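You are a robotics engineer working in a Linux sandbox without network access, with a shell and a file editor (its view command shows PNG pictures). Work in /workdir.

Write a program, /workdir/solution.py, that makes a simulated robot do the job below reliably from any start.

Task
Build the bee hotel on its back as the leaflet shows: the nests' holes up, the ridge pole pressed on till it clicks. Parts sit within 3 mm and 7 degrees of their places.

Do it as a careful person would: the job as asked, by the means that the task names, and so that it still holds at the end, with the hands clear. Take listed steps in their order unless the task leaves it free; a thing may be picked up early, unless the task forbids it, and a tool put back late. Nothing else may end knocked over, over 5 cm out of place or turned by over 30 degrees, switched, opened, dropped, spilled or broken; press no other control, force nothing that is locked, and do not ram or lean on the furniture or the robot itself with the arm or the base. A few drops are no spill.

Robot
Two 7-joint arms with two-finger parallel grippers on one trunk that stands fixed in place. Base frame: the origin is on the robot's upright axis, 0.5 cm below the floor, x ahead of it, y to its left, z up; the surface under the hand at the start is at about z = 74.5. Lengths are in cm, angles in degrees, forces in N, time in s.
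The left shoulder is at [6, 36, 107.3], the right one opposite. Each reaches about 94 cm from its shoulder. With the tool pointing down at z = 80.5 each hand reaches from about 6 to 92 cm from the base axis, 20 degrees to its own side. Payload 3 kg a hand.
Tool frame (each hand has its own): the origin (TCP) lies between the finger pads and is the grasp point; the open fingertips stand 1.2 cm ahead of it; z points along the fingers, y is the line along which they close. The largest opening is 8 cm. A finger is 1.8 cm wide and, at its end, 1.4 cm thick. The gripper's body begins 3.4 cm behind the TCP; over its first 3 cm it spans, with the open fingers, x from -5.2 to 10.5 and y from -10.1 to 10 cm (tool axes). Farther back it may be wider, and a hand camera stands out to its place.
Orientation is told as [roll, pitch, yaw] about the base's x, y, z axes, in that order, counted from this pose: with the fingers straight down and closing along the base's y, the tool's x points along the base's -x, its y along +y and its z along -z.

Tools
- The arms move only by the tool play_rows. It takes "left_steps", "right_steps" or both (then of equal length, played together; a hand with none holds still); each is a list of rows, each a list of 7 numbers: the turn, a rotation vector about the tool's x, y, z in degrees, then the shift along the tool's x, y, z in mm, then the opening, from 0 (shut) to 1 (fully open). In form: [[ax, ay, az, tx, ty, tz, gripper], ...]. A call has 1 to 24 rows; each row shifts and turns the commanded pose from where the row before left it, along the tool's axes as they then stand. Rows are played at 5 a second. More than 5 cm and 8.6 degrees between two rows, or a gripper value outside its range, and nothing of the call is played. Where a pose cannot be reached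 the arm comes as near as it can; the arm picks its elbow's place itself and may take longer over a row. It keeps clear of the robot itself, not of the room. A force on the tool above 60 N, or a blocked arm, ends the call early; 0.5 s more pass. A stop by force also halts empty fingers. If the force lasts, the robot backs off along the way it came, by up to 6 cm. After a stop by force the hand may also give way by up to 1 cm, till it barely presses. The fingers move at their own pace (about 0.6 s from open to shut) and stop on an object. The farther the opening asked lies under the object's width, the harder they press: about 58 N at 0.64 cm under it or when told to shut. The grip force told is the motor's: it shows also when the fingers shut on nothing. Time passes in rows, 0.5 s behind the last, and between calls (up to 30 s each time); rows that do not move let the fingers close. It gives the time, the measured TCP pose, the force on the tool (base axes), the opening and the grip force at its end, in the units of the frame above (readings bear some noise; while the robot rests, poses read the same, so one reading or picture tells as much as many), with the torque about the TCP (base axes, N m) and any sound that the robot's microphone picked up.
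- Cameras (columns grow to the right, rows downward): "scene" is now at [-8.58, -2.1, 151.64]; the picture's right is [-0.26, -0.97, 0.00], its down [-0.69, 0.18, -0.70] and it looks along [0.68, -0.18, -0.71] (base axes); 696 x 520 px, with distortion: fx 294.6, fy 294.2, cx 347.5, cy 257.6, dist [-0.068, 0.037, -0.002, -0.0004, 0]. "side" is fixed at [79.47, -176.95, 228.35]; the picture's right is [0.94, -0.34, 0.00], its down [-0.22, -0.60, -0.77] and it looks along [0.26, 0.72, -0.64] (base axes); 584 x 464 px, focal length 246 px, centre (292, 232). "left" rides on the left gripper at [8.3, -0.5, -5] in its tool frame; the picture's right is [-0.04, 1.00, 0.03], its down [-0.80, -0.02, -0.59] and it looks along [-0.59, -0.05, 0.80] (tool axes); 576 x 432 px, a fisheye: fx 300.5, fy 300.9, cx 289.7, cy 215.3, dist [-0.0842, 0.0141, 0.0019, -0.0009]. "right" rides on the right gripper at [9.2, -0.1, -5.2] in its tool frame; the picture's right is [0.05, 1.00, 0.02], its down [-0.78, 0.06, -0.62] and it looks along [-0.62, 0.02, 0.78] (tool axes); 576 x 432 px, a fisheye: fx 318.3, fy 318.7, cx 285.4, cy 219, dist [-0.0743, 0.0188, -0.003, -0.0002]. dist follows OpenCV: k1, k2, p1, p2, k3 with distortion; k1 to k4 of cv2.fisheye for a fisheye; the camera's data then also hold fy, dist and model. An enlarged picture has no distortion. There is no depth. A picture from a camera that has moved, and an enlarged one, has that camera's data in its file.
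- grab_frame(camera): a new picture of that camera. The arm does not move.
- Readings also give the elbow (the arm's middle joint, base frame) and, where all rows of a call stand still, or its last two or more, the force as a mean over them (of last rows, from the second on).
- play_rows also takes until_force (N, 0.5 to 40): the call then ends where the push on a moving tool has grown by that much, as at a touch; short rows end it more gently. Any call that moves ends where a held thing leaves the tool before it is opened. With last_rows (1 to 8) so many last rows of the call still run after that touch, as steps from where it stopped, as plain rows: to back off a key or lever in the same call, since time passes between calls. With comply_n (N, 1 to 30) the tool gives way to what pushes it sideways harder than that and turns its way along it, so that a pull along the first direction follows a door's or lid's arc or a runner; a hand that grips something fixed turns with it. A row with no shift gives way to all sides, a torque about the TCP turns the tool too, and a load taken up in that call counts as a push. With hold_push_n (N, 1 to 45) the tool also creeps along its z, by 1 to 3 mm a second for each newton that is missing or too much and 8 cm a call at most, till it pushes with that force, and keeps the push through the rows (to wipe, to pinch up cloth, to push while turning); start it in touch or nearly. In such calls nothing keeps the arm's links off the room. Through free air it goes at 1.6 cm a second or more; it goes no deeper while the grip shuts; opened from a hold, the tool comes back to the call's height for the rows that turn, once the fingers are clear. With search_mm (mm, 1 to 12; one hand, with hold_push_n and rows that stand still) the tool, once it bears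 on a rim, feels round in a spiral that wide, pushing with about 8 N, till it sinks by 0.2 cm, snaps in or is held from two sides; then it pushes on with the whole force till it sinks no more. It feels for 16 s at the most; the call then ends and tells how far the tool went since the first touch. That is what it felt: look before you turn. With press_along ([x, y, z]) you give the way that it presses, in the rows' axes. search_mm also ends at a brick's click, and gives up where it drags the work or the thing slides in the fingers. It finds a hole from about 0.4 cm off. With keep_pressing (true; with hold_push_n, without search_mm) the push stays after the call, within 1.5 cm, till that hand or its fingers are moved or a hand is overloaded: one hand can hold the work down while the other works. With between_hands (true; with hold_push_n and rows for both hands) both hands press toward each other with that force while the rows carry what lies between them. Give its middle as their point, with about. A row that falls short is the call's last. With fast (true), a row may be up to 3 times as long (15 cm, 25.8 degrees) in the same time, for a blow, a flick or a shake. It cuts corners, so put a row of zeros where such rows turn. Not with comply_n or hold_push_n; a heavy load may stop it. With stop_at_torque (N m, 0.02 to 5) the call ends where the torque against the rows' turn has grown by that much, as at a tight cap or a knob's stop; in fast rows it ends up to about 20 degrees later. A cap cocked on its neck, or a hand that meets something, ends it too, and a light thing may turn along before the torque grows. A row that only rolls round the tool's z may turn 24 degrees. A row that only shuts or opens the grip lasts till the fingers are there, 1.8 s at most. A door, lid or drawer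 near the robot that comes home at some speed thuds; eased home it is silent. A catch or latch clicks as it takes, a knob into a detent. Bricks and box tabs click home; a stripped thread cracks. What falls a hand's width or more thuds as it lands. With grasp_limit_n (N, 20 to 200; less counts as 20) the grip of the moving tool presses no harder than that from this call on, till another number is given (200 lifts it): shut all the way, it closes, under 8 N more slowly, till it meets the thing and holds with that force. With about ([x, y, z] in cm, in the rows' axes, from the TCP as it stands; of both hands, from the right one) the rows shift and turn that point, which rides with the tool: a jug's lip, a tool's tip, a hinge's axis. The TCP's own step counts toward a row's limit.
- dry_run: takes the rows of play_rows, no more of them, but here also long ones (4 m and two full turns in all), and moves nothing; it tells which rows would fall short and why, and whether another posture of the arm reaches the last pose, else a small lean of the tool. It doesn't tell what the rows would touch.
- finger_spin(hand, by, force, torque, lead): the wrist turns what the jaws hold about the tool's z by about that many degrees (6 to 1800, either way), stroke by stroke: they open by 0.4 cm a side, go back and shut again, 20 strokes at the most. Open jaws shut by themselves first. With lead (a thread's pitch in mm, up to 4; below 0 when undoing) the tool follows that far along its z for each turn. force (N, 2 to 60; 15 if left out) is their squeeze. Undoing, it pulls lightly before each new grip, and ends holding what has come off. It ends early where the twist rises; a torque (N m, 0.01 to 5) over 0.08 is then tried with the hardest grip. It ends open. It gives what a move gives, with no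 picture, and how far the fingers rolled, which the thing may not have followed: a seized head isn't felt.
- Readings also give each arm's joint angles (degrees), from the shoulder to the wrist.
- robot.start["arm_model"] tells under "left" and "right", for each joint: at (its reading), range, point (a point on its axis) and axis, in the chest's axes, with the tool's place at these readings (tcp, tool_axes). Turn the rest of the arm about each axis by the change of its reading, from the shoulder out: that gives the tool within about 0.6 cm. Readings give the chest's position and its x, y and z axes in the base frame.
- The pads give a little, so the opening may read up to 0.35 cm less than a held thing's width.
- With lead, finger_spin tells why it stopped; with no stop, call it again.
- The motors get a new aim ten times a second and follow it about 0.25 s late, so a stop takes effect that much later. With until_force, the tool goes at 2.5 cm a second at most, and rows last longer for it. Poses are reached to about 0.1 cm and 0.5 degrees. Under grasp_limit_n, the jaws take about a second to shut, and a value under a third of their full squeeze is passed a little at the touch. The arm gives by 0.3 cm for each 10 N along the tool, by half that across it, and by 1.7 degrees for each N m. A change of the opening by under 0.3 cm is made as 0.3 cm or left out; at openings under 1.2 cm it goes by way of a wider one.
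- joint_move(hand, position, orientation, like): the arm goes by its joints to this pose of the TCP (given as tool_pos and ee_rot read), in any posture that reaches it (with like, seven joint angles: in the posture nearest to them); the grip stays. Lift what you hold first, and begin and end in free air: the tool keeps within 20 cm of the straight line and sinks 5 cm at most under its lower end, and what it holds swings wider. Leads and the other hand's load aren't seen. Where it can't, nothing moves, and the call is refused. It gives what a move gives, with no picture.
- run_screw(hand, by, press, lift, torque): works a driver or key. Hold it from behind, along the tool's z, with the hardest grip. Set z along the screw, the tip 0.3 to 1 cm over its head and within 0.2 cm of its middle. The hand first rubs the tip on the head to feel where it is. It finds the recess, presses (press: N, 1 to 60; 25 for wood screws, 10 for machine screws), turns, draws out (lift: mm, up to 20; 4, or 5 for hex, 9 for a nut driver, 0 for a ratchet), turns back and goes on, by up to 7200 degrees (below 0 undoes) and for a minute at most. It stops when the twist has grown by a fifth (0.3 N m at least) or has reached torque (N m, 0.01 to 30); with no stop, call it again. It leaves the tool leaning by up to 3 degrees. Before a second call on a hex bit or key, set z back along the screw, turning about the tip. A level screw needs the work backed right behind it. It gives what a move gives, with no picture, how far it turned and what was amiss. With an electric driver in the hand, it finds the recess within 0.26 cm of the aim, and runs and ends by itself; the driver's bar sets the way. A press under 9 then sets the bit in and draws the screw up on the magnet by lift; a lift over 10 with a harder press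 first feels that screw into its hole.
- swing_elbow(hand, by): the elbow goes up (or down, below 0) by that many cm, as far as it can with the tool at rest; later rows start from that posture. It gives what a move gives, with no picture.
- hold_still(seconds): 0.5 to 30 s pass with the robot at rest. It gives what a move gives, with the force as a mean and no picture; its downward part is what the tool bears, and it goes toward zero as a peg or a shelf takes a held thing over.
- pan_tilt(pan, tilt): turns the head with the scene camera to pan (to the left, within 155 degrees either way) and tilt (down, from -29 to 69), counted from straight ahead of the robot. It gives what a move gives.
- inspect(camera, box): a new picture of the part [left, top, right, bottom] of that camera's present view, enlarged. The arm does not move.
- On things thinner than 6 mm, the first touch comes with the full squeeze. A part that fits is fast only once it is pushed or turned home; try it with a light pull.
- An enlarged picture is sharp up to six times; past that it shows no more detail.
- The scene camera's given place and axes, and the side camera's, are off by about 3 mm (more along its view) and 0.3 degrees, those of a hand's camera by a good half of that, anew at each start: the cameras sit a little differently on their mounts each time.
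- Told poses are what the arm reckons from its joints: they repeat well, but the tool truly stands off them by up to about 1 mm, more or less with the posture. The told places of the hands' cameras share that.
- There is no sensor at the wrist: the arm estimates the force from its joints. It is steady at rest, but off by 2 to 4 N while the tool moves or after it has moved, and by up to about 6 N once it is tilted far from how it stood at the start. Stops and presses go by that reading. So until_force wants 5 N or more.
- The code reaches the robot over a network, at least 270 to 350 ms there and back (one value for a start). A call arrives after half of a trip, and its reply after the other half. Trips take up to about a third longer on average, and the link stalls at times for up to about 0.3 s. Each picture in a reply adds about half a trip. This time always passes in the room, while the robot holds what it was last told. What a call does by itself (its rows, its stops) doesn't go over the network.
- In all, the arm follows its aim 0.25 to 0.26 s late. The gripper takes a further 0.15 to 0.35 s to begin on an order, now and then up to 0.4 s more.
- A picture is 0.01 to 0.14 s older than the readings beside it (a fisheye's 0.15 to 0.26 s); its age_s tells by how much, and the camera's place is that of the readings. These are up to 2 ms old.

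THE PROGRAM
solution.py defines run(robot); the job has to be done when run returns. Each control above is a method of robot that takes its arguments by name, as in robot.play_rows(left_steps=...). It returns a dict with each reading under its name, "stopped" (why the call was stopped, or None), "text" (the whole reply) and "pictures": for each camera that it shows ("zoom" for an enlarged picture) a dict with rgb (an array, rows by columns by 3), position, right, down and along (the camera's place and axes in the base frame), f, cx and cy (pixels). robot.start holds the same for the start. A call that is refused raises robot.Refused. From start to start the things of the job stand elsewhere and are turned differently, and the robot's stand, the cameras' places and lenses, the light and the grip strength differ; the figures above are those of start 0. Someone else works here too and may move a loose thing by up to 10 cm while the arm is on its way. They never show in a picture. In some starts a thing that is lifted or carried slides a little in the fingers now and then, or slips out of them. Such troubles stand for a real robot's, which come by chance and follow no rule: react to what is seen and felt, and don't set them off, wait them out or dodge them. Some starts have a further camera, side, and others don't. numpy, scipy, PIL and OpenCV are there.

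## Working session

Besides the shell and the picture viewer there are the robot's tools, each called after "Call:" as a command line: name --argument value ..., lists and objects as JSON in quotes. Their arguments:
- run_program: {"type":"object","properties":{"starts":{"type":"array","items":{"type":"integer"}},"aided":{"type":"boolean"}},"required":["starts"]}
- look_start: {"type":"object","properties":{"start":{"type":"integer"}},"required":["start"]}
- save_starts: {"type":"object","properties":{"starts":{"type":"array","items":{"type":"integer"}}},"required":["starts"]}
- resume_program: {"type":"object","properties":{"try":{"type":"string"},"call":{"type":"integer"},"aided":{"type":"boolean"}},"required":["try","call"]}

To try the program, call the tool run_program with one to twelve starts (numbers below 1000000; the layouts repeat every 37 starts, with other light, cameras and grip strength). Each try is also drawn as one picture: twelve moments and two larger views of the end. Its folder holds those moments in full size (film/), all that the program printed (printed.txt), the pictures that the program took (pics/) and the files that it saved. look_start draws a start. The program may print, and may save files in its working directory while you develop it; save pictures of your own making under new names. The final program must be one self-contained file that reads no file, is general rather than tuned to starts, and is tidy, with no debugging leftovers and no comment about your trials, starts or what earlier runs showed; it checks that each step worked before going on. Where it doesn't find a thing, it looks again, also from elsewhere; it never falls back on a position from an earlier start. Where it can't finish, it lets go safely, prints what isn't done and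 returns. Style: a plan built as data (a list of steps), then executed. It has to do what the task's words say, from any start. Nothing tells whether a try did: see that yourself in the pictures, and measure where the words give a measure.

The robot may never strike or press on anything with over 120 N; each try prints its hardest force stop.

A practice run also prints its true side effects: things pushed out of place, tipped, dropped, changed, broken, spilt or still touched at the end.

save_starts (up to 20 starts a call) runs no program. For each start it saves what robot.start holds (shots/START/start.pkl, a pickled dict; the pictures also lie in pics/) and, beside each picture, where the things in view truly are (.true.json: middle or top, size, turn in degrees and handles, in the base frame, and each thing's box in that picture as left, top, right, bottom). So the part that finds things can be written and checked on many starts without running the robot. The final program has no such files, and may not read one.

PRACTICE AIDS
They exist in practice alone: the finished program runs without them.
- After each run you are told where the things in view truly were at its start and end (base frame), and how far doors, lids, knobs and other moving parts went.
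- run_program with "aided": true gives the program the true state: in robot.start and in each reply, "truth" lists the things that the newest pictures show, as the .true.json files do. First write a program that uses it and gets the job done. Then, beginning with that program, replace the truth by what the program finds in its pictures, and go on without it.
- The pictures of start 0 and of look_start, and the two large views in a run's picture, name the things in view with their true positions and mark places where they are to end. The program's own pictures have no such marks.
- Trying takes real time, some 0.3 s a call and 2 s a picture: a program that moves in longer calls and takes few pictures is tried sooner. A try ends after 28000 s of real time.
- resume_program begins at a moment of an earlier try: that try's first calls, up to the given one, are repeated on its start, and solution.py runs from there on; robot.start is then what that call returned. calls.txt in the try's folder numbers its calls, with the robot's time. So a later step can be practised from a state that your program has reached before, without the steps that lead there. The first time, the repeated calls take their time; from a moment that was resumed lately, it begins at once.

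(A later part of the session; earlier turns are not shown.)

```bash
cd /workdir && cat src/e_bench.py src/f_routes.py
```

```text
# ---------------------------------------------------------------------------- what is on the table

KIT = {"drilled log": 4, "cane bundle": 4, "nest block": 1, "gable block": 1, "roof board": 2,
       "green divider": 2, "white divider": 2, "ridge pole": 1}
RACKED = ("white divider", "green divider", "roof board")
NESTS = ("drilled log", "cane bundle", "nest block")
USUAL_TABLE = 74.3
WORK_AREA = np.array([(32.0, -84.0), (102.0, 76.0)])


def grid(area, spacing, heights):
    return box(*(np.arange(low, high, spacing) for low, high in area.T), heights)


def area_seen(view, height):
    points = grid(WORK_AREA, 2.0, [height])
    points = points[view.frames(view.project(points)) & (unit(view.eye - points)[:, 2] > 0.5), :2]
    return np.array([points.min(axis=0) - 3, points.max(axis=0) + 3]) if len(points) else WORK_AREA / 9


def belief(found):
    """How well a picture bears a thing out; SURE and more means that it is there."""
    return found.edges * min(1.0, 0.3 + found.colour)


SURE = 0.42


class Bench:
    """What is known of the table and the things on it."""

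    def __init__(self):
        self.shapes = make_shapes()
        self.cheeks = {kind: make_cheeks(self.shapes[kind].size) for kind in RACKED}
        self.table, self.shell, self.leaflet = USUAL_TABLE, None, None
        self.parts, self.racks = [], []
        self.let_downs = []                   # places where a part seemed to be, and was not
        self.footprints = np.zeros((0, 2))    # points that are known to be on the table

    def imagined(self):
        """A copy on which things can be moved in thought."""
        other = copy.copy(self)
        other.shell, other.parts = copy.copy(self.shell), [copy.copy(part) for part in self.parts]
        for part in other.parts:
            part.known_way_up = True
        return other

    def without(self, parts):
        other = copy.copy(self)
        other.parts = [part for part in self.parts if part not in parts]
        return other

    def things(self, but=None):
        things = [thing for thing in [self.shell, self.leaflet, *self.parts, *self.racks] if thing and thing is not but]
        if but and but.kind == "hotel":
            return [thing for thing in things if thing.seat is None and thing is not self.shell]
        return things

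    def hotel(self):
        """The shell with what is built in, as one thing; the nests and the roof sit too loosely to go by."""
        shape = self.shell.shape
        for part in self.parts:
            if part.seat is not None:
                shape = shape.joined(part.shape, part.seat, drawn=part.kind not in (*NESTS, "roof board"))
        return Thing("hotel", shape, self.shell.at, self.shell.scale)

    def loose(self, kind):
        """The parts of a kind that are not built in yet, those near the shell first."""
        parts = [part for part in self.parts if part.kind == kind and part.seat is None]
        return sorted(parts, key=lambda part: gap(part.at, self.shell.at))

    def missing(self):
        counts = {kind: count - sum(part.kind == kind for part in self.parts) for kind, count in KIT.items()}
        return {kind: count for kind, count in counts.items() if count}

    def in_shell(self, seat):
        return self.shell.at @ scaled(seat, self.shell.scale)

    def shift_shell(self, at):
        self.shell.at = at
        for part in self.parts:
            if part.seat is not None:
                part.at = self.in_shell(part.seat)

    def add(self, part):
        self.parts.append(part)
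        self.racks += [part.rack] if part.rack else []
        self.footprints = np.vstack([self.footprints, part.place(part.shape.corners)[:, :2]])

    def forget(self, part):
        self.parts.remove(part)
        self.let_downs.append(part.middle)
        self.racks = [rack for rack in self.racks if rack is not part.rack]

    def on_table(self, points, margin):
        sides = ConvexHull(self.footprints).equations
        return (points @ sides[:, :2].T + sides[:, 2]).max(axis=-1) < -margin

    def find_leaflet(self, views):
        """Finds the leaflet as the face that is paler all round than what lies just beyond its border."""
        depth, width, height = LEAFLET
        rim = border(rectangle(5, 5))[::4]
        inner, outer = ((rim[:, 0] + way * 0.4 * rim[:, 1] + (5, 0)) / 10 @ [(depth, 0, height), (0, width, 0)] for way in (1, -1))
        places, yaws = grid(np.array([(60, -60), (112, 50)]), 2.0, [self.table]), np.arange(-45, 46, 5)
        scores = np.zeros((len(yaws), len(places)))
        for view in views:
            pale = np.log(cv2.GaussianBlur(view.image.min(axis=2), (0, 0), 1.5) + 15)
            for row, yaw in enumerate(yaws):
                near, far = (view.project(places[:, None] + apply(turn(Z * yaw), points)) for points in (inner, outer))
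                scores[row] += np.mean(np.clip(sample(pale, near) - sample(pale, far), -0.3, 0.7) * view.frames(far), axis=1)
        row, column = np.unravel_index(scores.argmax(), scores.shape)
        if scores.max() > 0.1 * len(views):
            self.leaflet = Thing("leaflet", self.shapes["leaflet"], flat_pose(*places[column], yaws[row]), 1.0)
            fit(self.leaflet, views, play=(0.8, 0.8, 0.5, 0.1, 1.0, 2.0), scale_play=0.02)

    def find_shell(self, views):
        """Finds the shell by its square rim; once known, it is taken to have turned as little as may be."""
        shape, known, best = self.shapes["shell"], self.shell, (SURE, None)
        scales = (known.scale,) if known else (0.88, 0.92, 0.96, 1.0, 1.04, 1.08)
        spots = [(*found, view) for view in views
                 for found in spot(shape, shape.upright, view, self.table, scales, area_seen(view, self.table + RIM), 2)]
        for (_, at, scale, view), quarter in itertools.product(sorted(spots, key=lambda found: -found[0])[:4], range(4)):
            shell = Thing("shell", shape, at @ turn(Z * 90 * quarter), scale)
            if not known or angle_between(known.at, shell.at) < 50:
                built = [part.copy(shell.at @ scaled(part.seat, scale)) for part in self.parts if part.seat is not None]
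                fit(shell, [view], built, scale_play=0.0 if known else 0.02)
                if view.frames(view.project(shell.skin)).mean() > 0.85:
                    best = max(best, (belief(match(shell, view, built)), shell), key=lambda entry: entry[0])
        if best[1]:
            self.shell = known or best[1]
            self.shift_shell(best[1].at)
            self.footprints = np.vstack([self.footprints, self.shell.place(shape.corners)[:, :2]])
        return bool(best[1])

    def beliefs(self, part, views):
        """How well each of the pictures that should show a part bears it out."""
        others = [*self.things(but=part), *filter(None, [part.rack])]
        for view in views:
            if view.frames(view.project(part.middle)) and match(part, view, others).share > 0.4:
                trial = part.copy(part.at)
                fit(trial, [view], others, STANDING if part.kind not in RACKED else LOOSELY)
                yield belief(match(trial, view, others))

    def is_gone(self, part, views):
        return max(self.beliefs(part, views), default=1) < SURE

    def sightings(self, kind, view, usual):
        """What may be parts of this kind in a picture, resting as they usually do or else otherwise."""
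        shape, scale = self.shapes[kind], self.shell.scale
        rests = [(shape.upright, RACK_FLOOR * scale)] * (kind in RACKED) + [(rest, 0) for rest in shape.rests[:2]]
        rests = rests[::-1] if kind == "ridge pole" else rests
        for rest, raised in rests[:1] if usual else rests[1:]:
            area = area_seen(view, self.table + rest.height)
            for score, at, _ in spot(shape, rest, view, self.table + raised, (scale,), area, 12 if shape.colour == "white" else KIT[kind] + 3):
                part = Thing(kind, shape, at, scale)
                if not self.taken(part):
                    part.rack = Thing("rack", self.cheeks[kind], at, scale) if raised else None
                    others = self.things() + ([part.rack] if raised else [])
                    fit(part, [view], others)
                    found = match(part, view, others)
                    if found.share > 0.4 and belief(found) > SURE:
                        yield score * belief(found), part, view

    def taken(self, part):
        """Whether the room that a part would take up is that of something known."""
        core = part.middle + 0.7 * (part.skin[::7] - part.middle)
        return any(np.mean(thing.depth(core) < (-0.1 if thing.kind == "rack" else 0.15)) > 0.05 for thing in self.things())

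    def find_parts(self, views):
        """Adds those of the missing parts that the pictures agree on; a plain shape takes more evidence."""
        for usual, kind in itertools.product((True, False), KIT):
            sightings = [found for view in views if kind in self.missing() for found in self.sightings(kind, view, usual)]
            rated = []
            for score, part, view in sorted(sightings, key=lambda found: -found[0]):
                if all(np.linalg.norm(other.middle - part.middle) > 1.2 for _, other in rated):
                    beliefs = list(self.beliefs(part, [other for other in views if other is not view]))
                    doubt = sum(np.linalg.norm(place - part.middle) < 3 for place in self.let_downs)
                    rated.append((score + (sum(beliefs) + 0.4) / (len(beliefs) + 1) - 0.15 * doubt, part))
            for evidence, part in sorted(rated, key=lambda found: -found[0]):
                enough = 0.65 if kind in NESTS and part.stands else 0.95
                if kind in self.missing() and evidence > enough and not self.taken(part):
                    self.add(part)

    def cloud(self, but=None):
        """Points on top of everything that stands on the table."""
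        points = np.vstack([np.zeros((0, 3)), *(thing.skin for thing in self.things(but))])
        points = points[np.argsort(-points[:, 2])]
        return points[np.unique(np.rint(points[:, :2] / 0.15) @ (1, 1e4), return_index=True)[1]]


# ---------------------------------------------------------------------------- routes


def hand_points(opening, spacing=3.0):
    return np.vstack([box(*(np.linspace(a, b, int((b - a) / spacing) + 2) for a, b in zip(low, high)))
                      for low, high in hand_boxes(opening)])


BODY_CORNERS = np.vstack([box(*corners.T) for corners in hand_boxes(0)[6:]])


def raised_to(tool, level):
    return shifted(tool, Z * max(0.0, level - tool[2, 3]))


def route(bench, arm, goal):
    """Waypoints that take the hand and its load to a pose, as low as things allow and round the leaflet."""
    corner, cloud = np.array([0, -130]), bench.cloud(but=arm.load)
    movable = [part for part in bench.parts if part.seat is None and part is not arm.load and not part.rack]
    relief = np.full((160, 260), bench.table + max((part.rest.height for part in movable), default=0))

    def cells(points):
        return tuple(np.clip(np.rint(points[:, :2] - corner), 0, np.subtract(relief.shape, 1)).astype(int).T)

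    np.maximum.at(relief, cells(cloud), cloud[:, 2])
    relief = ndimage.maximum_filter(relief, 3) + 1.3
    points = hand_points(max(arm.asked, arm.opening))
    if arm.load:
        points = np.vstack([points, apply(inverse(arm.tool), arm.load.skin)])
    start, best = arm.tool, (np.inf, None)
    for bend in (0, 10, 20, 30):
        straight = arm.between(start, goal, stride=2)
        halfway = straight[len(straight) // 2]
        ends = [start, *[shifted(halfway, -bend * arm.outward(halfway[:3, 3]))] * bool(bend), goal]
        way = [tool for a, b in zip(ends, ends[1:]) for tool in arm.between(a, b, stride=1.5)]
        level = -np.inf
        for tool in way:
            placed = np.vstack([apply(tool, points), arm.wrist(tool) + box(*[(-4, -1.5, 1.5, 4)] * 2, [-WRIST_RADIUS])])
            level = max(level, tool[2, 3] + np.max(relief[cells(placed)] - placed[:, 2]))
        cost = level + 0.15 * bend + 100 * any(arm.stretch(raised_to(tool, level)) > FULL_STRETCH + 0.3 for tool in way)
        best = min(best, (cost, [raised_to(tool, level) for tool in ends] + [goal]), key=lambda entry: entry[0])
        if level < bench.table + 20 and cost < level + 50:
            break
    return best[1]


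def box_gap(points, boxes, enough):
    """How far these boxes stay from the points, up to a gap that is enough."""
    low, high = boxes.transpose(1, 0, 2)
    for k in (2, 0, 1):
        points = points[(points[:, k] > low[:, k].min() - enough) & (points[:, k] < high[:, k].max() + enough)]
    beyond = np.maximum(np.maximum(low[..., None] - points.T, points.T - high[..., None]), 0)
    return np.sqrt(np.einsum("ijk,ijk->ik", beyond, beyond).min(initial=enough ** 2))


def clearance(arm, tool, opening, cloud):
    """How far the fingers, and how far the rest of the hand, stay from these points."""
    cloud = cloud[cloud[:, 2] > min(tool[2, 3] - 4, apply(tool, BODY_CORNERS)[:, 2].min() - 1.5)]
    points, boxes = apply(inverse(tool), cloud), hand_boxes(opening)
    offsets = cloud - arm.wrist(tool)
    wrist = np.sqrt(np.einsum("ij,ij->i", offsets, offsets).min(initial=1e4)) - WRIST_RADIUS
    return box_gap(points, boxes[:6], 2.0), min(box_gap(points, boxes[6:], 2.0), wrist)
```

```bash
cd /workdir && cat src/g_planner.py
```

```text
# ---------------------------------------------------------------------------- the plan

# A part's seat is in the shell's frame.  It meets its guide at the height "entry", and till then
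# it comes down "aside" further out, clear of its neighbours.  It may be turned by "period".
# Where it is "snug", a finger has to nudge a nest aside, and the jaws open as little as they can.
Step = namedtuple("Step", "kind seat period entry aside snug clicks", defaults=[RIM, 0.0, False, False])
ANY_WAY = 15

PLAN = [
    *(Step("white divider", flat_pose(0, side * PITCH / 2, FLOOR), 180) for side in (1, -1)),
    *(Step("green divider", flat_pose(side * PITCH / 2, 0, FLOOR, 90), 180) for side in (1, -1)),
    Step("nest block", flat_pose(0, 0, FLOOR), 180),
    *(Step("cane bundle", flat_pose(x, y, FLOOR), ANY_WAY) for x, y in ring(PITCH, 4)),
    *(Step("drilled log", flat_pose(x, y, FLOOR), ANY_WAY) for x, y in rectangle(PITCH, PITCH)),
    Step("gable block", flat_pose(0, GABLE_PEG[1] - GABLE_BORE, FLOOR), 360, PEG_TOP, 0.5, snug=True),
    *(Step("roof board", roof_seat(side), 180, PEG_TOP, 0.3) for side in (1, -1)),
    Step("ridge pole", flat_pose(0, RIDGE_PEG, FLOOR), ANY_WAY, PEG_TOP, 0.5, clicks=True),
]

# A hold is the part's pose in the tool frame.
Grip = namedtuple("Grip", "cost arm hold clamp")
# One carry of a part: to its "seat", where it is let go so far "short" of the floor, to the other
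# "hand", which takes it "next", or to a better place on the "table"; or else a "shove" along the table.
Hop = namedtuple("Hop", "cost grip to goal short next", defaults=[0.0, None])

PICK_GAP, RELEASE_GAP, SNUG_GAP = 1.4, 0.6, 0.35
PITCHES = (0, 12, -12, 24, -24, 33, -33, 41, -41)
MIDDLE = np.array([54.0, 0.0])    # where both hands work at ease
MEETING_HEIGHT = 23.0


def cheapest(options):
    return min((option for option in options if option and np.isfinite(option.cost)), key=lambda option: option.cost, default=None)


@functools.lru_cache(maxsize=64)
def holds(shape, resting, scale):
    """The ways to hold a part that rests in the given one of its ways: (cost, hold, clamp)."""
    rest, found = shape.rests[resting], []
    for clamp, flip, pitch in itertools.product(rest.clamps, (-90, 90), PITCHES):
        tips = np.multiply(clamp.tips, scale)
        lowest = FINGERTIP * np.cos(np.radians(pitch)) + 0.9 * abs(np.sin(np.radians(pitch)))
        height = max(tips[2] + FINGERTIP - 0.012 * abs(pitch), lowest + 0.15)
        hold = inverse(tool_pose((*tips[:2], height), clamp.yaw + flip, clamp.askew) @ turn(Y * pitch)) @ scaled(rest.pose, scale)
        if box_gap(apply(hold, shape.skin * scale), hand_boxes(0.0)[6:], 0.2) > 0.15:
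            found.append((abs(pitch) / 15 + clamp.cost, hold, clamp))
    return found


def swung(part, grip):
    """The pose that a part takes as the jaws shut on it."""
    frame = pose((part.at @ inverse(grip.hold))[:3, 3], (part.at @ inverse(part.rest.pose))[:3, :3])
    return nudge(np.r_[0, 0, 0, grip.clamp.askew], frame) @ part.at


class Planner:
    """Works out how to get one part from where it is toward its seat."""

    def __init__(self, bench, arms, part, keep_free=np.zeros((0, 3))):
        self.bench, self.arms, self.part = bench, arms, part
        self.cloud, self.known = np.vstack([bench.cloud(but=part), keep_free]), {}
        self.ground = cKDTree(self.cloud[:, :2])

    def room(self, at):
        """How far the part would stand from its nearest neighbour."""
        skin = self.part.copy(at).skin
        return self.ground.query(skin[::1 + len(skin) // 150, :2], distance_upper_bound=3)[0].min()

    def strain(self, arm, tool, opening):
        """How awkward a pose of the hand is; infinite if it is out of reach or there is no room."""
        key = arm.side, (tool.round(2) + 0.0).tobytes(), opening
            self.known[key] = np.inf
            if arm.reaches(tool):
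                fingers, body = clearance(arm, tool, opening, self.cloud)
                body = min(body, apply(tool, BODY_CORNERS)[:, 2].min() - self.bench.table)
                if fingers > 0.03 and body > 0.3:
                    self.known[key] = (max(0, arm.stretch(tool) - EASY_STRETCH) + max(0, abs(arm.roll(tool)) - 90) / 60
                                       + 6 * max(0, 0.45 - fingers) + max(0, 1.5 - body) + arm.bad_luck(tool))

    def strain_at(self, grip, at, clear_by):
        return self.strain(grip.arm, at @ inverse(grip.hold), min(FULL_OPENING, grip.clamp.width * self.part.scale + clear_by))

    def grips(self, at, arms=None, costs=(0, SHOVE)):
        """The grips by which the part can be taken from this pose, of the clamps within these costs."""
        part = self.part.copy(at)
        grips = [Grip(cost, arm, hold, clamp) for cost, hold, clamp in holds(part.shape, part.resting, part.scale)
                 if costs[0] <= clamp.cost < costs[1] for arm in arms or self.arms]
        grips = [grip._replace(cost=grip.cost + self.strain_at(grip, at, PICK_GAP)) for grip in grips]
        grips = [grip for grip in grips if np.isfinite(grip.cost) and (not grip.clamp.askew.any() or self.room(swung(part, grip)) > 0.4)]
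        return sorted(grips, key=lambda grip: grip.cost)

    def to_seat(self, grips, step):
        best = None
        grips = [grip for grip in grips if grip.clamp.cost < ROUGH and grip.hold[2, 2] < -0.7]
        for short, yaw in itertools.product(0.35 * np.arange(5, -1, -1), range(0, 360, step.period)):
            seat = step.seat @ turn(Z * yaw)
            at = self.bench.in_shell(shifted(seat, Z * short))
            for grip in grips:
                if not best or grip.cost + 1.5 * short < best.cost:
                    cost = grip.cost + 1.5 * short + self.strain_at(grip, at, -SNUG_GAP if step.snug else RELEASE_GAP)
                    best = cheapest([best, Hop(cost, grip, "seat", seat, short)])
        return best

    def to_hand(self, grips, step):
        """A lying part is turned upright in the air, where the other hand takes it from above."""
        hops = []
        for grip in grips:
            way = inverse(grip.hold)[:3, 2]
            at = flat_pose(*MIDDLE, self.bench.table + MEETING_HEIGHT, -90 * grip.arm.sign - heading(way))
            if grip.clamp.cost < ROUGH and -0.45 < way[2] < 0.25 and len(hops) < 2 and np.isfinite(self.strain_at(grip, at, PICK_GAP)):
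                giver = apply(at @ inverse(grip.hold), hand_points(grip.clamp.width + PICK_GAP, spacing=0.6))
                takes = []
                for take in self.grips(at, [arm for arm in self.arms if arm is not grip.arm], costs=(0, ROUGH))[:36]:
                    room = min(clearance(take.arm, at @ inverse(take.hold), take.clamp.width + PICK_GAP, giver))
                    takes += [take._replace(cost=take.cost + 2 * max(0, 2 - room))] * bool(room > 0.4)
                onward = self.to_seat(takes, step)
                take = onward.grip if onward else cheapest(takes)
                if take:
                    hops.append(Hop(grip.cost + (onward.cost if onward else take.cost + 14), grip, "hand", at, next=take))
        return cheapest(hops)

    def free_spots(self, count=18):
        radius = np.linalg.norm((self.part.skin - self.part.middle)[:, :2], axis=1).max()
        spots = grid(WORK_AREA, 2.0, [0])[:, :2]
        room = self.ground.query(spots)[0]
        costs = np.linalg.norm(spots - MIDDLE, axis=1) - 4 * np.minimum(room - radius, 7)
        costs[(room < 4) | ~self.bench.on_table(spots, min(radius, 3))] = np.inf
        while np.isfinite(costs.min()) and count:
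            yield spots[costs.argmin()]
            costs[np.linalg.norm(spots - spots[costs.argmin()], axis=1) < 6] = np.inf
            count -= 1

    def to_table(self, grips, onward=cheapest):
        """A free place from which the hop that onward(grips) gives is possible."""
        best, tried = None, 0
        for x, y in self.free_spots() if grips else ():
            hops = []
            for yaw in range(0, 360, 20):
                at = flat_pose(x, y, self.bench.table, yaw) @ scaled(self.part.rest.pose, self.part.scale)
                extra = 5 + angle_between(at, self.part.at) / 200
                if self.room(at) > 1.5:
                    hops.append(cheapest(Hop(grip.cost + self.strain_at(grip, at, PICK_GAP) + extra, grip, "table", at) for grip in grips[:8]))
            hops = sorted(filter(None, hops), key=lambda hop: hop.cost)[::3][:4]
            sequels = [onward(self.grips(hop.goal, costs=(0, ROUGH))) for hop in hops]
            best = cheapest([best, *(hop._replace(cost=hop.cost + then.cost) for hop, then in zip(hops, sequels) if then)])
            tried += bool(hops)
            if tried == 6 or best and best.cost < grips[0].cost + 10 + 2 * tried:
                break
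        return best

    def shove(self):
        """A push along its length that takes a lying part to where it can be gripped."""
        part, hops = self.part, []
        length, width = np.ptp(part.rest.outline[:, 0], axis=0) * part.scale
        for end in (-1, 1):
            way = -end * (part.at @ inverse(part.rest.pose))[:3, 0]
            grips = [grip for grip in self.grips(part.at, costs=(SHOVE, np.inf)) if grip.clamp.tips[0] * end > 0]
            for far in np.arange(1.5, 18, 1.5) if grips else ():
                goal, middle = shifted(part.at, way * far), (part.middle + way * far)[:2]
                if self.ground.query(middle + way[:2] * length / 2)[0] < width / 2 - 0.4 or not self.bench.on_table(middle, -1):
                    break
                hops += [Hop(grip.cost + self.strain_at(grip, shifted(goal, 2 * way), 0) + far / 4 + then.cost, grip, "shove", goal)
                         for then in self.grips(goal)[:1] for grip in grips[:8]]
        return cheapest(hops)

    def aside(self, held=None):
        return self.to_table([held] if held else self.grips(self.part.at))

    def next_hop(self, step, held=None):
        grips = [held] if held else self.grips(self.part.at)
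        onward = functools.partial(self.to_seat if self.part.stands else self.to_hand, step=step)
        hop = onward(grips) if self.part.known_way_up else None
        if hop and (held or hop.cost < 8):
            return hop
        return cheapest([hop, self.to_table(grips, onward)]) or (None if held else self.shove())


def next_move(bench, arms, step):
    """The part to carry next for a step, and its hop: one of the step's kind, or else a neighbour that is in its way."""
    parts = bench.loose(step.kind)
    for part in parts:
        hop = Planner(bench, arms, part).next_hop(step)
        if hop:
            return part, hop
    for part in parts:
        if not Planner(bench, arms, part).grips(part.at):
            others = [other for other in bench.parts if other.seat is None and other.kind != step.kind]
            others = sorted(others, key=lambda other: np.linalg.norm(other.middle - part.middle))[:3]
            for some in [*([other] for other in others), others[:2], others]:
                if some and Planner(bench.without(some), arms, part).grips(part.at):
                    hop = Planner(bench, arms, some[0], some[0].skin).aside()
                    if hop:
                        return some[0], hop
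    return None, None


def rehearse(bench, arms, steps):
    """What these steps would cost on an imagined bench; the nests are taken to be easy."""
    cost = 0.0
    for step in steps:
        part = None
        for _ in range(0 if step.kind in NESTS else 5):
            part, hop = next_move(bench, arms, step)
            if hop and hop.to == "hand":
                cost += hop.grip.cost + 1
                part.at = hop.goal
                hop = Planner(bench, arms, part).next_hop(step, hop.next)
            if not hop or hop.to == "seat":
                cost += hop.cost if hop else 100
                break
            cost += hop.grip.cost + 1
            part.at = hop.goal
        for part in [part] if part and part.kind == step.kind else bench.loose(step.kind)[:1]:
            part.seat, part.at = step.seat, bench.in_shell(step.seat)
    return cost


# Sliding the shell by a wall along some poses, once the parts in the way are off the swept area.
Drag = namedtuple("Drag", "cost grip way in_the_way swept")


def floor_plan(shell):
    return ConvexHull(shell.shape.corners[:, :2] * shell.scale)


def stays(thing):
    return thing.kind in ("rack", "leaflet", *RACKED)


def shell_moves(bench, arms, steps):
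    """Shifts and turns of the shell, each with a rough cost of building it there, best first."""
    shell, outline = bench.shell, floor_plan(bench.shell)
    moves = box(np.arange(-26, 7, 2), np.arange(-20, 25, 2), np.arange(-120, 121, 15))
    costs = 3 * moves.any(axis=1) + 0.1 * np.hypot(*moves[:, :2].T) + 0.02 * np.abs(moves[:, 2])
    middles = (shell.at[:2, 3] + moves[:, :2]) @ (1, 1j)
    spins = np.exp(1j * np.radians(heading(shell.at[:3, 0]) + moves[:, 2]))

    def seen_from_shell(points):
        return (np.atleast_2d(points)[:, :2] @ (1, 1j) - middles[:, None]) / spins[:, None]

    def distances(point, others):
        return np.abs(seen_from_shell(others) - shell.scale * complex(*point[:2])).min(axis=1)

    corners = middles[:, None] + spins[:, None] * (outline.points[outline.vertices] @ (1, 1j))
    costs[~bench.on_table(np.dstack([corners.real, corners.imag]), -4).all(axis=1)] = np.inf
    for thing in filter(stays, bench.things()):
        corners = seen_from_shell(thing.place(thing.shape.corners))
        room = np.max([corners.real * x + corners.imag * y + offset for x, y, offset in outline.equations], axis=0).min(axis=1)
        costs[(room < 0.3) & moves.any(axis=1)] = np.inf
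    for step in steps:
        fetches = [max((np.linalg.norm((part.middle - arm.shoulder)[:2]) for part in bench.loose(step.kind)), default=0) for arm in arms]
        costs += np.min([np.interp(distances(step.seat[:3, 3], arm.shoulder), (75, 79, 80, 120), (0, 2.5, 8, 60))
                         + (fetch > max(min(fetches), 78)) * (3 if step.kind in RACKED else 0.6)
                         for arm, fetch in zip(arms, fetches)], axis=0)
        if bench.leaflet:
            costs += np.maximum(0, 11 - distances(step.seat[:3, 3], bench.leaflet.skin[bench.leaflet.shape.skin[:, 2] < 0.1][::3]))
    for pole in bench.loose("ridge pole"):
        level = pole.at @ inverse(scaled(pole.rest.pose, pole.scale))
        hand = apply(level, box([0], np.linspace(-9, 9, 7), [0]))
        costs += np.maximum(0, 4 - np.min([distances(point, hand) for point in ring(11, 16, (0, 2))], axis=0))
    return [(costs[index], moves[index]) for index in np.argsort(costs)]


def drag_by(bench, arms, move, grips):
    """How the shell can be shifted and turned by so much, if it can."""
    shell = bench.shell
    count = int(max(np.hypot(*move[:2]) / 2, abs(move[2]) / 7.5)) + 2
    way = [shifted(shell.at, (*some[:2], 0)) @ turn(Z * some[2]) for some in np.linspace(0, move, count)[1:]]
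    outline = floor_plan(shell)

    def room(thing, poses):
        points = thing.skin[::max(1, len(thing.shape.skin) // 150)]
        return min((apply(inverse(at), points)[:, :2] @ outline.equations[:, :2].T + outline.equations[:, 2]).max(axis=1).min() for at in poses)

    met = [thing for thing in bench.things(but=shell) if thing.seat is None and room(thing, way) < min(1.2, room(thing, [shell.at]) - 0.3)]
    if any(map(stays, met)):
        return None
    others = [thing.skin for thing in bench.things(but=shell) if thing.seat is None and thing not in met]
    for grip in grips:
        tools = [at @ inverse(grip.hold) for at in way]
        if all(grip.arm.reaches(tool) for tool in tools) and all(min(clearance(grip.arm, tool, 3, np.vstack(others))) > 0.5 for tool in tools):
            floor = shell.shape.skin[shell.shape.skin[:, 2] < 0.1][::5] * shell.scale
            return Drag(grip.cost / 2 + 2 * len(met), grip, way, met, np.vstack([apply(at, floor) for at in way]))
    return None


def rehearse_drag(bench, arms, drag, steps):
    imagined = bench.imagined()
    for part in drag.in_the_way:
        twin = imagined.parts[bench.parts.index(part)]
        hop = Planner(imagined, arms, twin, drag.swept).aside()
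        if not hop:
            return np.inf
        twin.at = hop.goal
    imagined.shift_shell(drag.way[-1])
    return rehearse(imagined, arms, steps)


def plan_drag(bench, arms, steps):
    """Where the shell had best be slid so that the seats and the parts are in reach; None if it may stay."""
    grips = Planner(bench, arms, bench.shell).grips(bench.shell.at)[:30]
    moves = shell_moves(bench, arms, steps)
    least = next(cost for cost, move in moves if not move.any()) + rehearse(bench.imagined(), arms, steps) / 2
    best, tried = None, []
    for cost, move in moves[:1500]:
        if cost + 3 > least or len(tried) == (5 if least < 50 else 12):
            break
        drag = all(np.linalg.norm((move - other) / (1, 1, 5)) > 5 for other in tried) and drag_by(bench, arms, move, grips)
        if drag and cost + drag.cost + 3 < least:
            tried.append(move)
            total = cost + drag.cost + rehearse_drag(bench, arms, drag, steps) / 2
            if total < least:
                best, least = drag, total
    return best
```

```bash
cd /workdir && cat src/h_scout.py
```

```text
# ---------------------------------------------------------------------------- looking about

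SURVEY_HEIGHT = 117.0
SURVEY_SPOTS = ((49, 58), (68, 48), (49, 35), (68, 16), (49, 12))
# The looks at the shell that tell how a camera sits: distance, yaw off the arm's line, slant.
GAUGING_LOOKS = ((34, 0, 30), (18, 0, 48), (20, 0, 4), (19, 45, 46), (20, 90, 24), (19, -45, 46),
                 (20, -100, 36), (19, -180, 24), (30, -180, 4))
# How far a pose is likely to be off, how far it may be, and the match that ends the search at once.
Plays = namedtuple("Plays", "narrow wide enough")
ON_TABLE = Plays((0.25, 0.25, 0.15, 0.1, 0.1, 3.0), (0.6, 0.6, 0.2, 0.1, 0.1, 12.0), 0.72)
OFF_TABLE = Plays(LOOSELY, (0.4, 0.4, 0.4, 3.0, 3.0, 10.0), 0.72)
IN_FINGERS = Plays((0.12, 0.04, 0.08, 0.3, 0.5, 1.0), (0.5, 0.12, 0.5, 0.7, 5.0, 3.0), 0.92)
TURNED = Plays(LOOSELY, (0.8, 0.8, 0.5, 5.0, 5.0, 20.0), 0.8)
IN_SEAT = Plays((0.08, 0.08, 0.06, 0.3, 0.3, 1.5), (0.2, 0.2, 1.2, 2.0, 2.0, 10.0), 0.7)
SHELL_PLAYS = Plays((0.15, 0.15, 0.15, 0.03, 0.03, 0.6), (0.8, 0.8, 0.2, 0.03, 0.03, 4.0), 0.62)
SCATTER = np.random.default_rng(1).permuted(np.linspace([-1.25] * 6, 1.25, 16), axis=0)
HOLE_SHADE = 0.7    # a hole is darker than this, against the face round it


class Scout:
    """Moves the arms about and keeps the bench up to date."""

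    def __init__(self, robot):
        self.arms = [Arm(robot, side) for side in ("left", "right")]
        self.bench = Bench()
        self.witness = None    # the arm that stands by to watch the other one

    def go(self, arm, goal):
        """A hand that lies level, or is to, tips over at a place where its wrist has room."""
        self.witness = None if arm is self.witness else self.witness
        tipping = (arm.tool[2, 2] > -0.55) != (goal[2, 2] > -0.55)
        roomy = tool_pose((MIDDLE[0], 28 * arm.sign, self.bench.table + MEETING_HEIGHT + 3), -90 * arm.sign)
        for stop in [roomy] * bool(tipping) + [goal]:
            arm.move(*route(self.bench, arm, stop), stride=3.0 if arm.load else 4.5)

    def park(self, arm):
        """Takes an arm out of the other's way, and unwinds it; a load stays over the table."""
        height = self.bench.table + (18 if arm.load and not arm.wound_up() else 39)
        home = tool_pose((52, 50 * arm.sign, height) if arm.load else (34, 58 * arm.sign, height))
        try:
            if gap(arm.tool, home) > 3:
                self.go(arm, home)
        except Setback as trouble:
            if isinstance(trouble, Lost) or arm.tool[2, 3] < self.bench.table + 16:
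                raise
        if arm.wound_up(60 if arm.load else 15) or gap(arm.tool, home) > 3:
            arm.unwind(raised_to(home, self.bench.table + 39))

    def travel(self, arm, goal, meeting=None):
        if not self.witness or self.witness is arm or gap(arm.tool, goal) > 4 or angle_between(arm.tool, goal) > 15:
            for other in self.arms:
                if other not in (arm, meeting) or other.wound_up() and not other.load:
                    self.park(other)
        self.go(arm, goal)

    def look_from(self, arm, tool, points=None):
        arm.asked = arm.asked if arm.load else FULL_OPENING
        self.travel(arm, tool)
        return arm.look(points)

    def can_look_from(self, arm, tool):
        return (arm.reaches(tool, FULL_STRETCH - 1) and tool[2, 3] > self.bench.table + 12
                and min(clearance(arm, tool, FULL_OPENING, self.bench.cloud())) > 1.9)

    def overview(self, shift=(0, 0)):
        """Enlarged pictures of the whole table; the leaflet is looked for on the way."""
        views, wide = [], []
        for arm, (x, y) in itertools.product([arm for arm in self.arms if not arm.load], np.add(SURVEY_SPOTS, shift)):
            stretch = [(x + ahead, y * arm.sign, USUAL_TABLE + 4) for ahead in (-11, 48)]
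            views.append(self.look_from(arm, tool_pose((x, y * arm.sign, SURVEY_HEIGHT)), stretch))
            if not self.bench.leaflet and x < 60 and y < 45:
                wide.append(arm.look())
        if wide:
            self.bench.find_leaflet(wide)
        return views

    def gauge(self, arm):
        """Measures the shell's size and place, and how the arm's camera sits, from several sides."""
        bench, shell, views = self.bench, self.bench.shell, []
        for distance, yaw, slant in GAUGING_LOOKS:
            point = shell.place((0, 2, RIM))
            tool = arm.aimed_at(point, distance, heading(arm.outward(point)) + yaw * arm.sign, slant)
            if self.can_look_from(arm, tool):
                views.append(self.look_from(arm, tool, shell.skin if distance > 25 else None))
        if len(views) < 2:
            return
        trial, doubt = shell.copy(shell.at), 0.15 if any(other.gauged for other in self.arms) else 1.0
        for some in (views[:1], views[:2], views):
            fit(trial, some, bench.things(but=shell), (0.4, 0.4, 0.5 * doubt, 0.03, 0.03, 1.0),
                scale_play=0.015 * doubt, lens=len(some) > 1, searches=2)
        if np.mean([belief(match(trial, view, bench.things(but=shell))) for view in views]) < SURE:
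            arm.lens_fix = np.eye(4)
            raise Lost("the shell is not where it was seen")
        for thing in [shell, *bench.parts]:
            thing.scale = trial.scale
        bench.shift_shell(trial.at)
        bench.table, arm.gauged = trial.at[2, 3], len(views) > 4

    def survey(self):
        """Finds the shell and the loose parts, from other places too if one is missing."""
        bench, seen = self.bench, False
        for shift in ((0, 0), (7, -7), (-6, 8)):
            views = self.overview(shift)
            seen |= bench.find_shell(views)
            if seen:
                if not any(arm.gauged for arm in self.arms):
                    self.gauge(min(self.arms, key=lambda arm: np.linalg.norm(arm.shoulder - bench.shell.middle)))
                for part in list(bench.parts):
                    if part.seat is None and not self.holder(part) and bench.is_gone(part, views):
                        bench.forget(part)
                bench.find_parts(views)
                if not bench.missing():
                    return
        if not seen:
            raise Lost("the shell is nowhere to be seen")

    def holder(self, part):
        return next((arm for arm in self.arms if arm.load is part), None)

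    def plays(self, thing):
        level = thing.at @ inverse(scaled(thing.rest.pose, thing.scale))
        return ON_TABLE if level[2, 2] > 0.999 and level[2, 3] < self.bench.table + 0.4 else OFF_TABLE

    def refit(self, thing, views, plays, frame=None):
        """A thing's pose as some pictures show it: within the narrow play, unless the wide one fits clearly better."""
        others = self.bench.things(but=thing) + [Hand(arm.tool, arm.opening) for arm in self.arms if arm.load]
        frame = pose(thing.middle) if frame is None else frame
        guesses = [(np.zeros(6), [plays.narrow]), (np.zeros(6), [plays.wide, np.multiply(plays.wide, 0.3)]),
                   *((dice * plays.wide, [np.multiply(plays.wide, 0.5), np.multiply(plays.wide, 0.3)]) for dice in SCATTER)]
        best = (0.0, None)
        for count, (step, stages) in enumerate(guesses):
            trial = thing.copy(nudge(step, frame) @ thing.at)
            for play in stages:
                fit(trial, views, others, play, frame, searches=3 - len(stages))
            found = Match(*np.mean([match(trial, view, others) for view in views], axis=0))
            if found.edges > best[0] + 0.05 and belief(found) > SURE:
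                best = found.edges, trial.at
            if best[0] > max(0.55, plays.enough - 0.05 * count):
                break
        if best[1] is None:
            raise Lost(f"the {thing.kind} is not where it should be", thing)
        return best[1]

    def call_witness(self, holder, part):
        """Brings the other hand to where it sees a board from the side; the holder's camera sees it edge on."""
        arm = next(arm for arm in self.arms if arm is not holder)
        limb = cKDTree(np.vstack([apply(holder.tool, hand_points(0.0)), along(holder.wrist(holder.tool), holder.read("elbow"), 3)]))
        screens, options = [Hand(holder.tool, holder.opening), *self.bench.things(but=part)], []
        for distance, yaw, slant in itertools.product((38, 46), range(20, 161, 10), (52, 64)):
            tool = arm.aimed_at(part.middle - 4 * Z, distance, -yaw * arm.sign, slant)
            if ((tool[1, 3] - part.middle[1]) * arm.sign > 8 and self.can_look_from(arm, tool)
                    and limb.query(apply(tool, hand_points(FULL_OPENING)))[0].min() > 10):
                view = arm.sight.moved_to(tool)
                worth = view.sees(part.skin[::5], screens).mean() * abs(unit(view.eye - part.middle) @ part.at[:3, 1])
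                options.append((worth - abs(arm.roll(tool)) / 600 - distance / 200, tool))
        for _, tool in sorted(options, key=lambda option: -option[0])[:12:2]:
            with contextlib.suppress(Setback):
                if not arm.load and arm.can_go(tool):
                    self.go(arm, tool)
                    self.witness = arm
                    return
        self.park(arm)

    def check_shell(self, view):
        """Sees where the shell is now, if enough of it shows."""
        bench, shell = self.bench, self.bench.shell
        bench.shift_shell(flat_pose(*shell.at[:3, 3], heading(shell.at[:3, 0])))
        hotel = bench.hotel()
        if len(view.edges(hotel, bench.things(but=hotel)).points) > 110:
            hotel.at = shifted(hotel.at, Z * (bench.table - hotel.at[2, 3]))
            bench.shift_shell(self.refit(hotel, [view], SHELL_PLAYS))

    def views_at_shell(self, arm, part):
        """Pictures of a part in or over the shell, which is checked in the first and lines up the witness's."""
        views = [arm.look()]
        self.check_shell(views[0])
        if part.kind in RACKED and not self.witness:
            self.call_witness(arm, part)
        if self.witness:
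            hotel = self.bench.hotel()
            view = self.witness.look(np.vstack([part.skin, hotel.skin]))
            with contextlib.suppress(Lost):
                views.append(view.moved_to(hotel.at @ inverse(self.refit(hotel, [view], SHELL_PLAYS)) @ view.tool))
        return views

    def find_way_up(self, part):
        """Looks at the ends of a lying part, and turns its model so that the holes are where they show."""
        bench, shape, shades = self.bench, part.shape, {}
        mouth = shape.mouths.mean(axis=0)
        face = shape.skin[np.abs(shape.skin[:, 2] - mouth[2]) < 0.7] * (0.8, 0.8, 0) + Z * mouth[2]

        def turned(flip, twist=0):
            level = pose(part.middle, (part.at @ inverse(part.rest.pose))[:3, :3])
            return part.copy(nudge(np.r_[0, 0, 0, Z * flip], level) @ part.at @ turn(Z * twist))

        def lightness(view, points):
            return np.maximum(sample(view.image, view.project(points)) @ LIGHTS[shape.colour], 1)

        for aside, flip, arm in itertools.product((0, 20, -20, 40, -40, 55, -55), (0, 180), self.arms):
            point = turned(flip).place(mouth)
            tool = arm.aimed_at(point, 24, heading(part.middle - point) + aside, 46)
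            if (flip not in shades and self.can_look_from(arm, tool)
                    and arm.sight.moved_to(tool).sees(turned(flip).place(shape.mouths), bench.things(but=part)).all()):
                view = self.look_from(arm, tool, part.skin)
                part.at = self.refit(part, [view], self.plays(part))
                shades[flip] = min((np.mean(lightness(view, turned(flip, twist).place(shape.mouths)))
                                    / np.percentile(lightness(view, turned(flip).place(face)), 70), twist) for twist in shape.twists)
                if shades[flip][0] < HOLE_SHADE / 2:
                    break
        flip = min((0, 180), key=lambda flip: shades.get(flip, (HOLE_SHADE, 0)))
        part.at, part.known_way_up = turned(flip, shades.get(flip, (0, 0))[1]).at, bool(shades)
```

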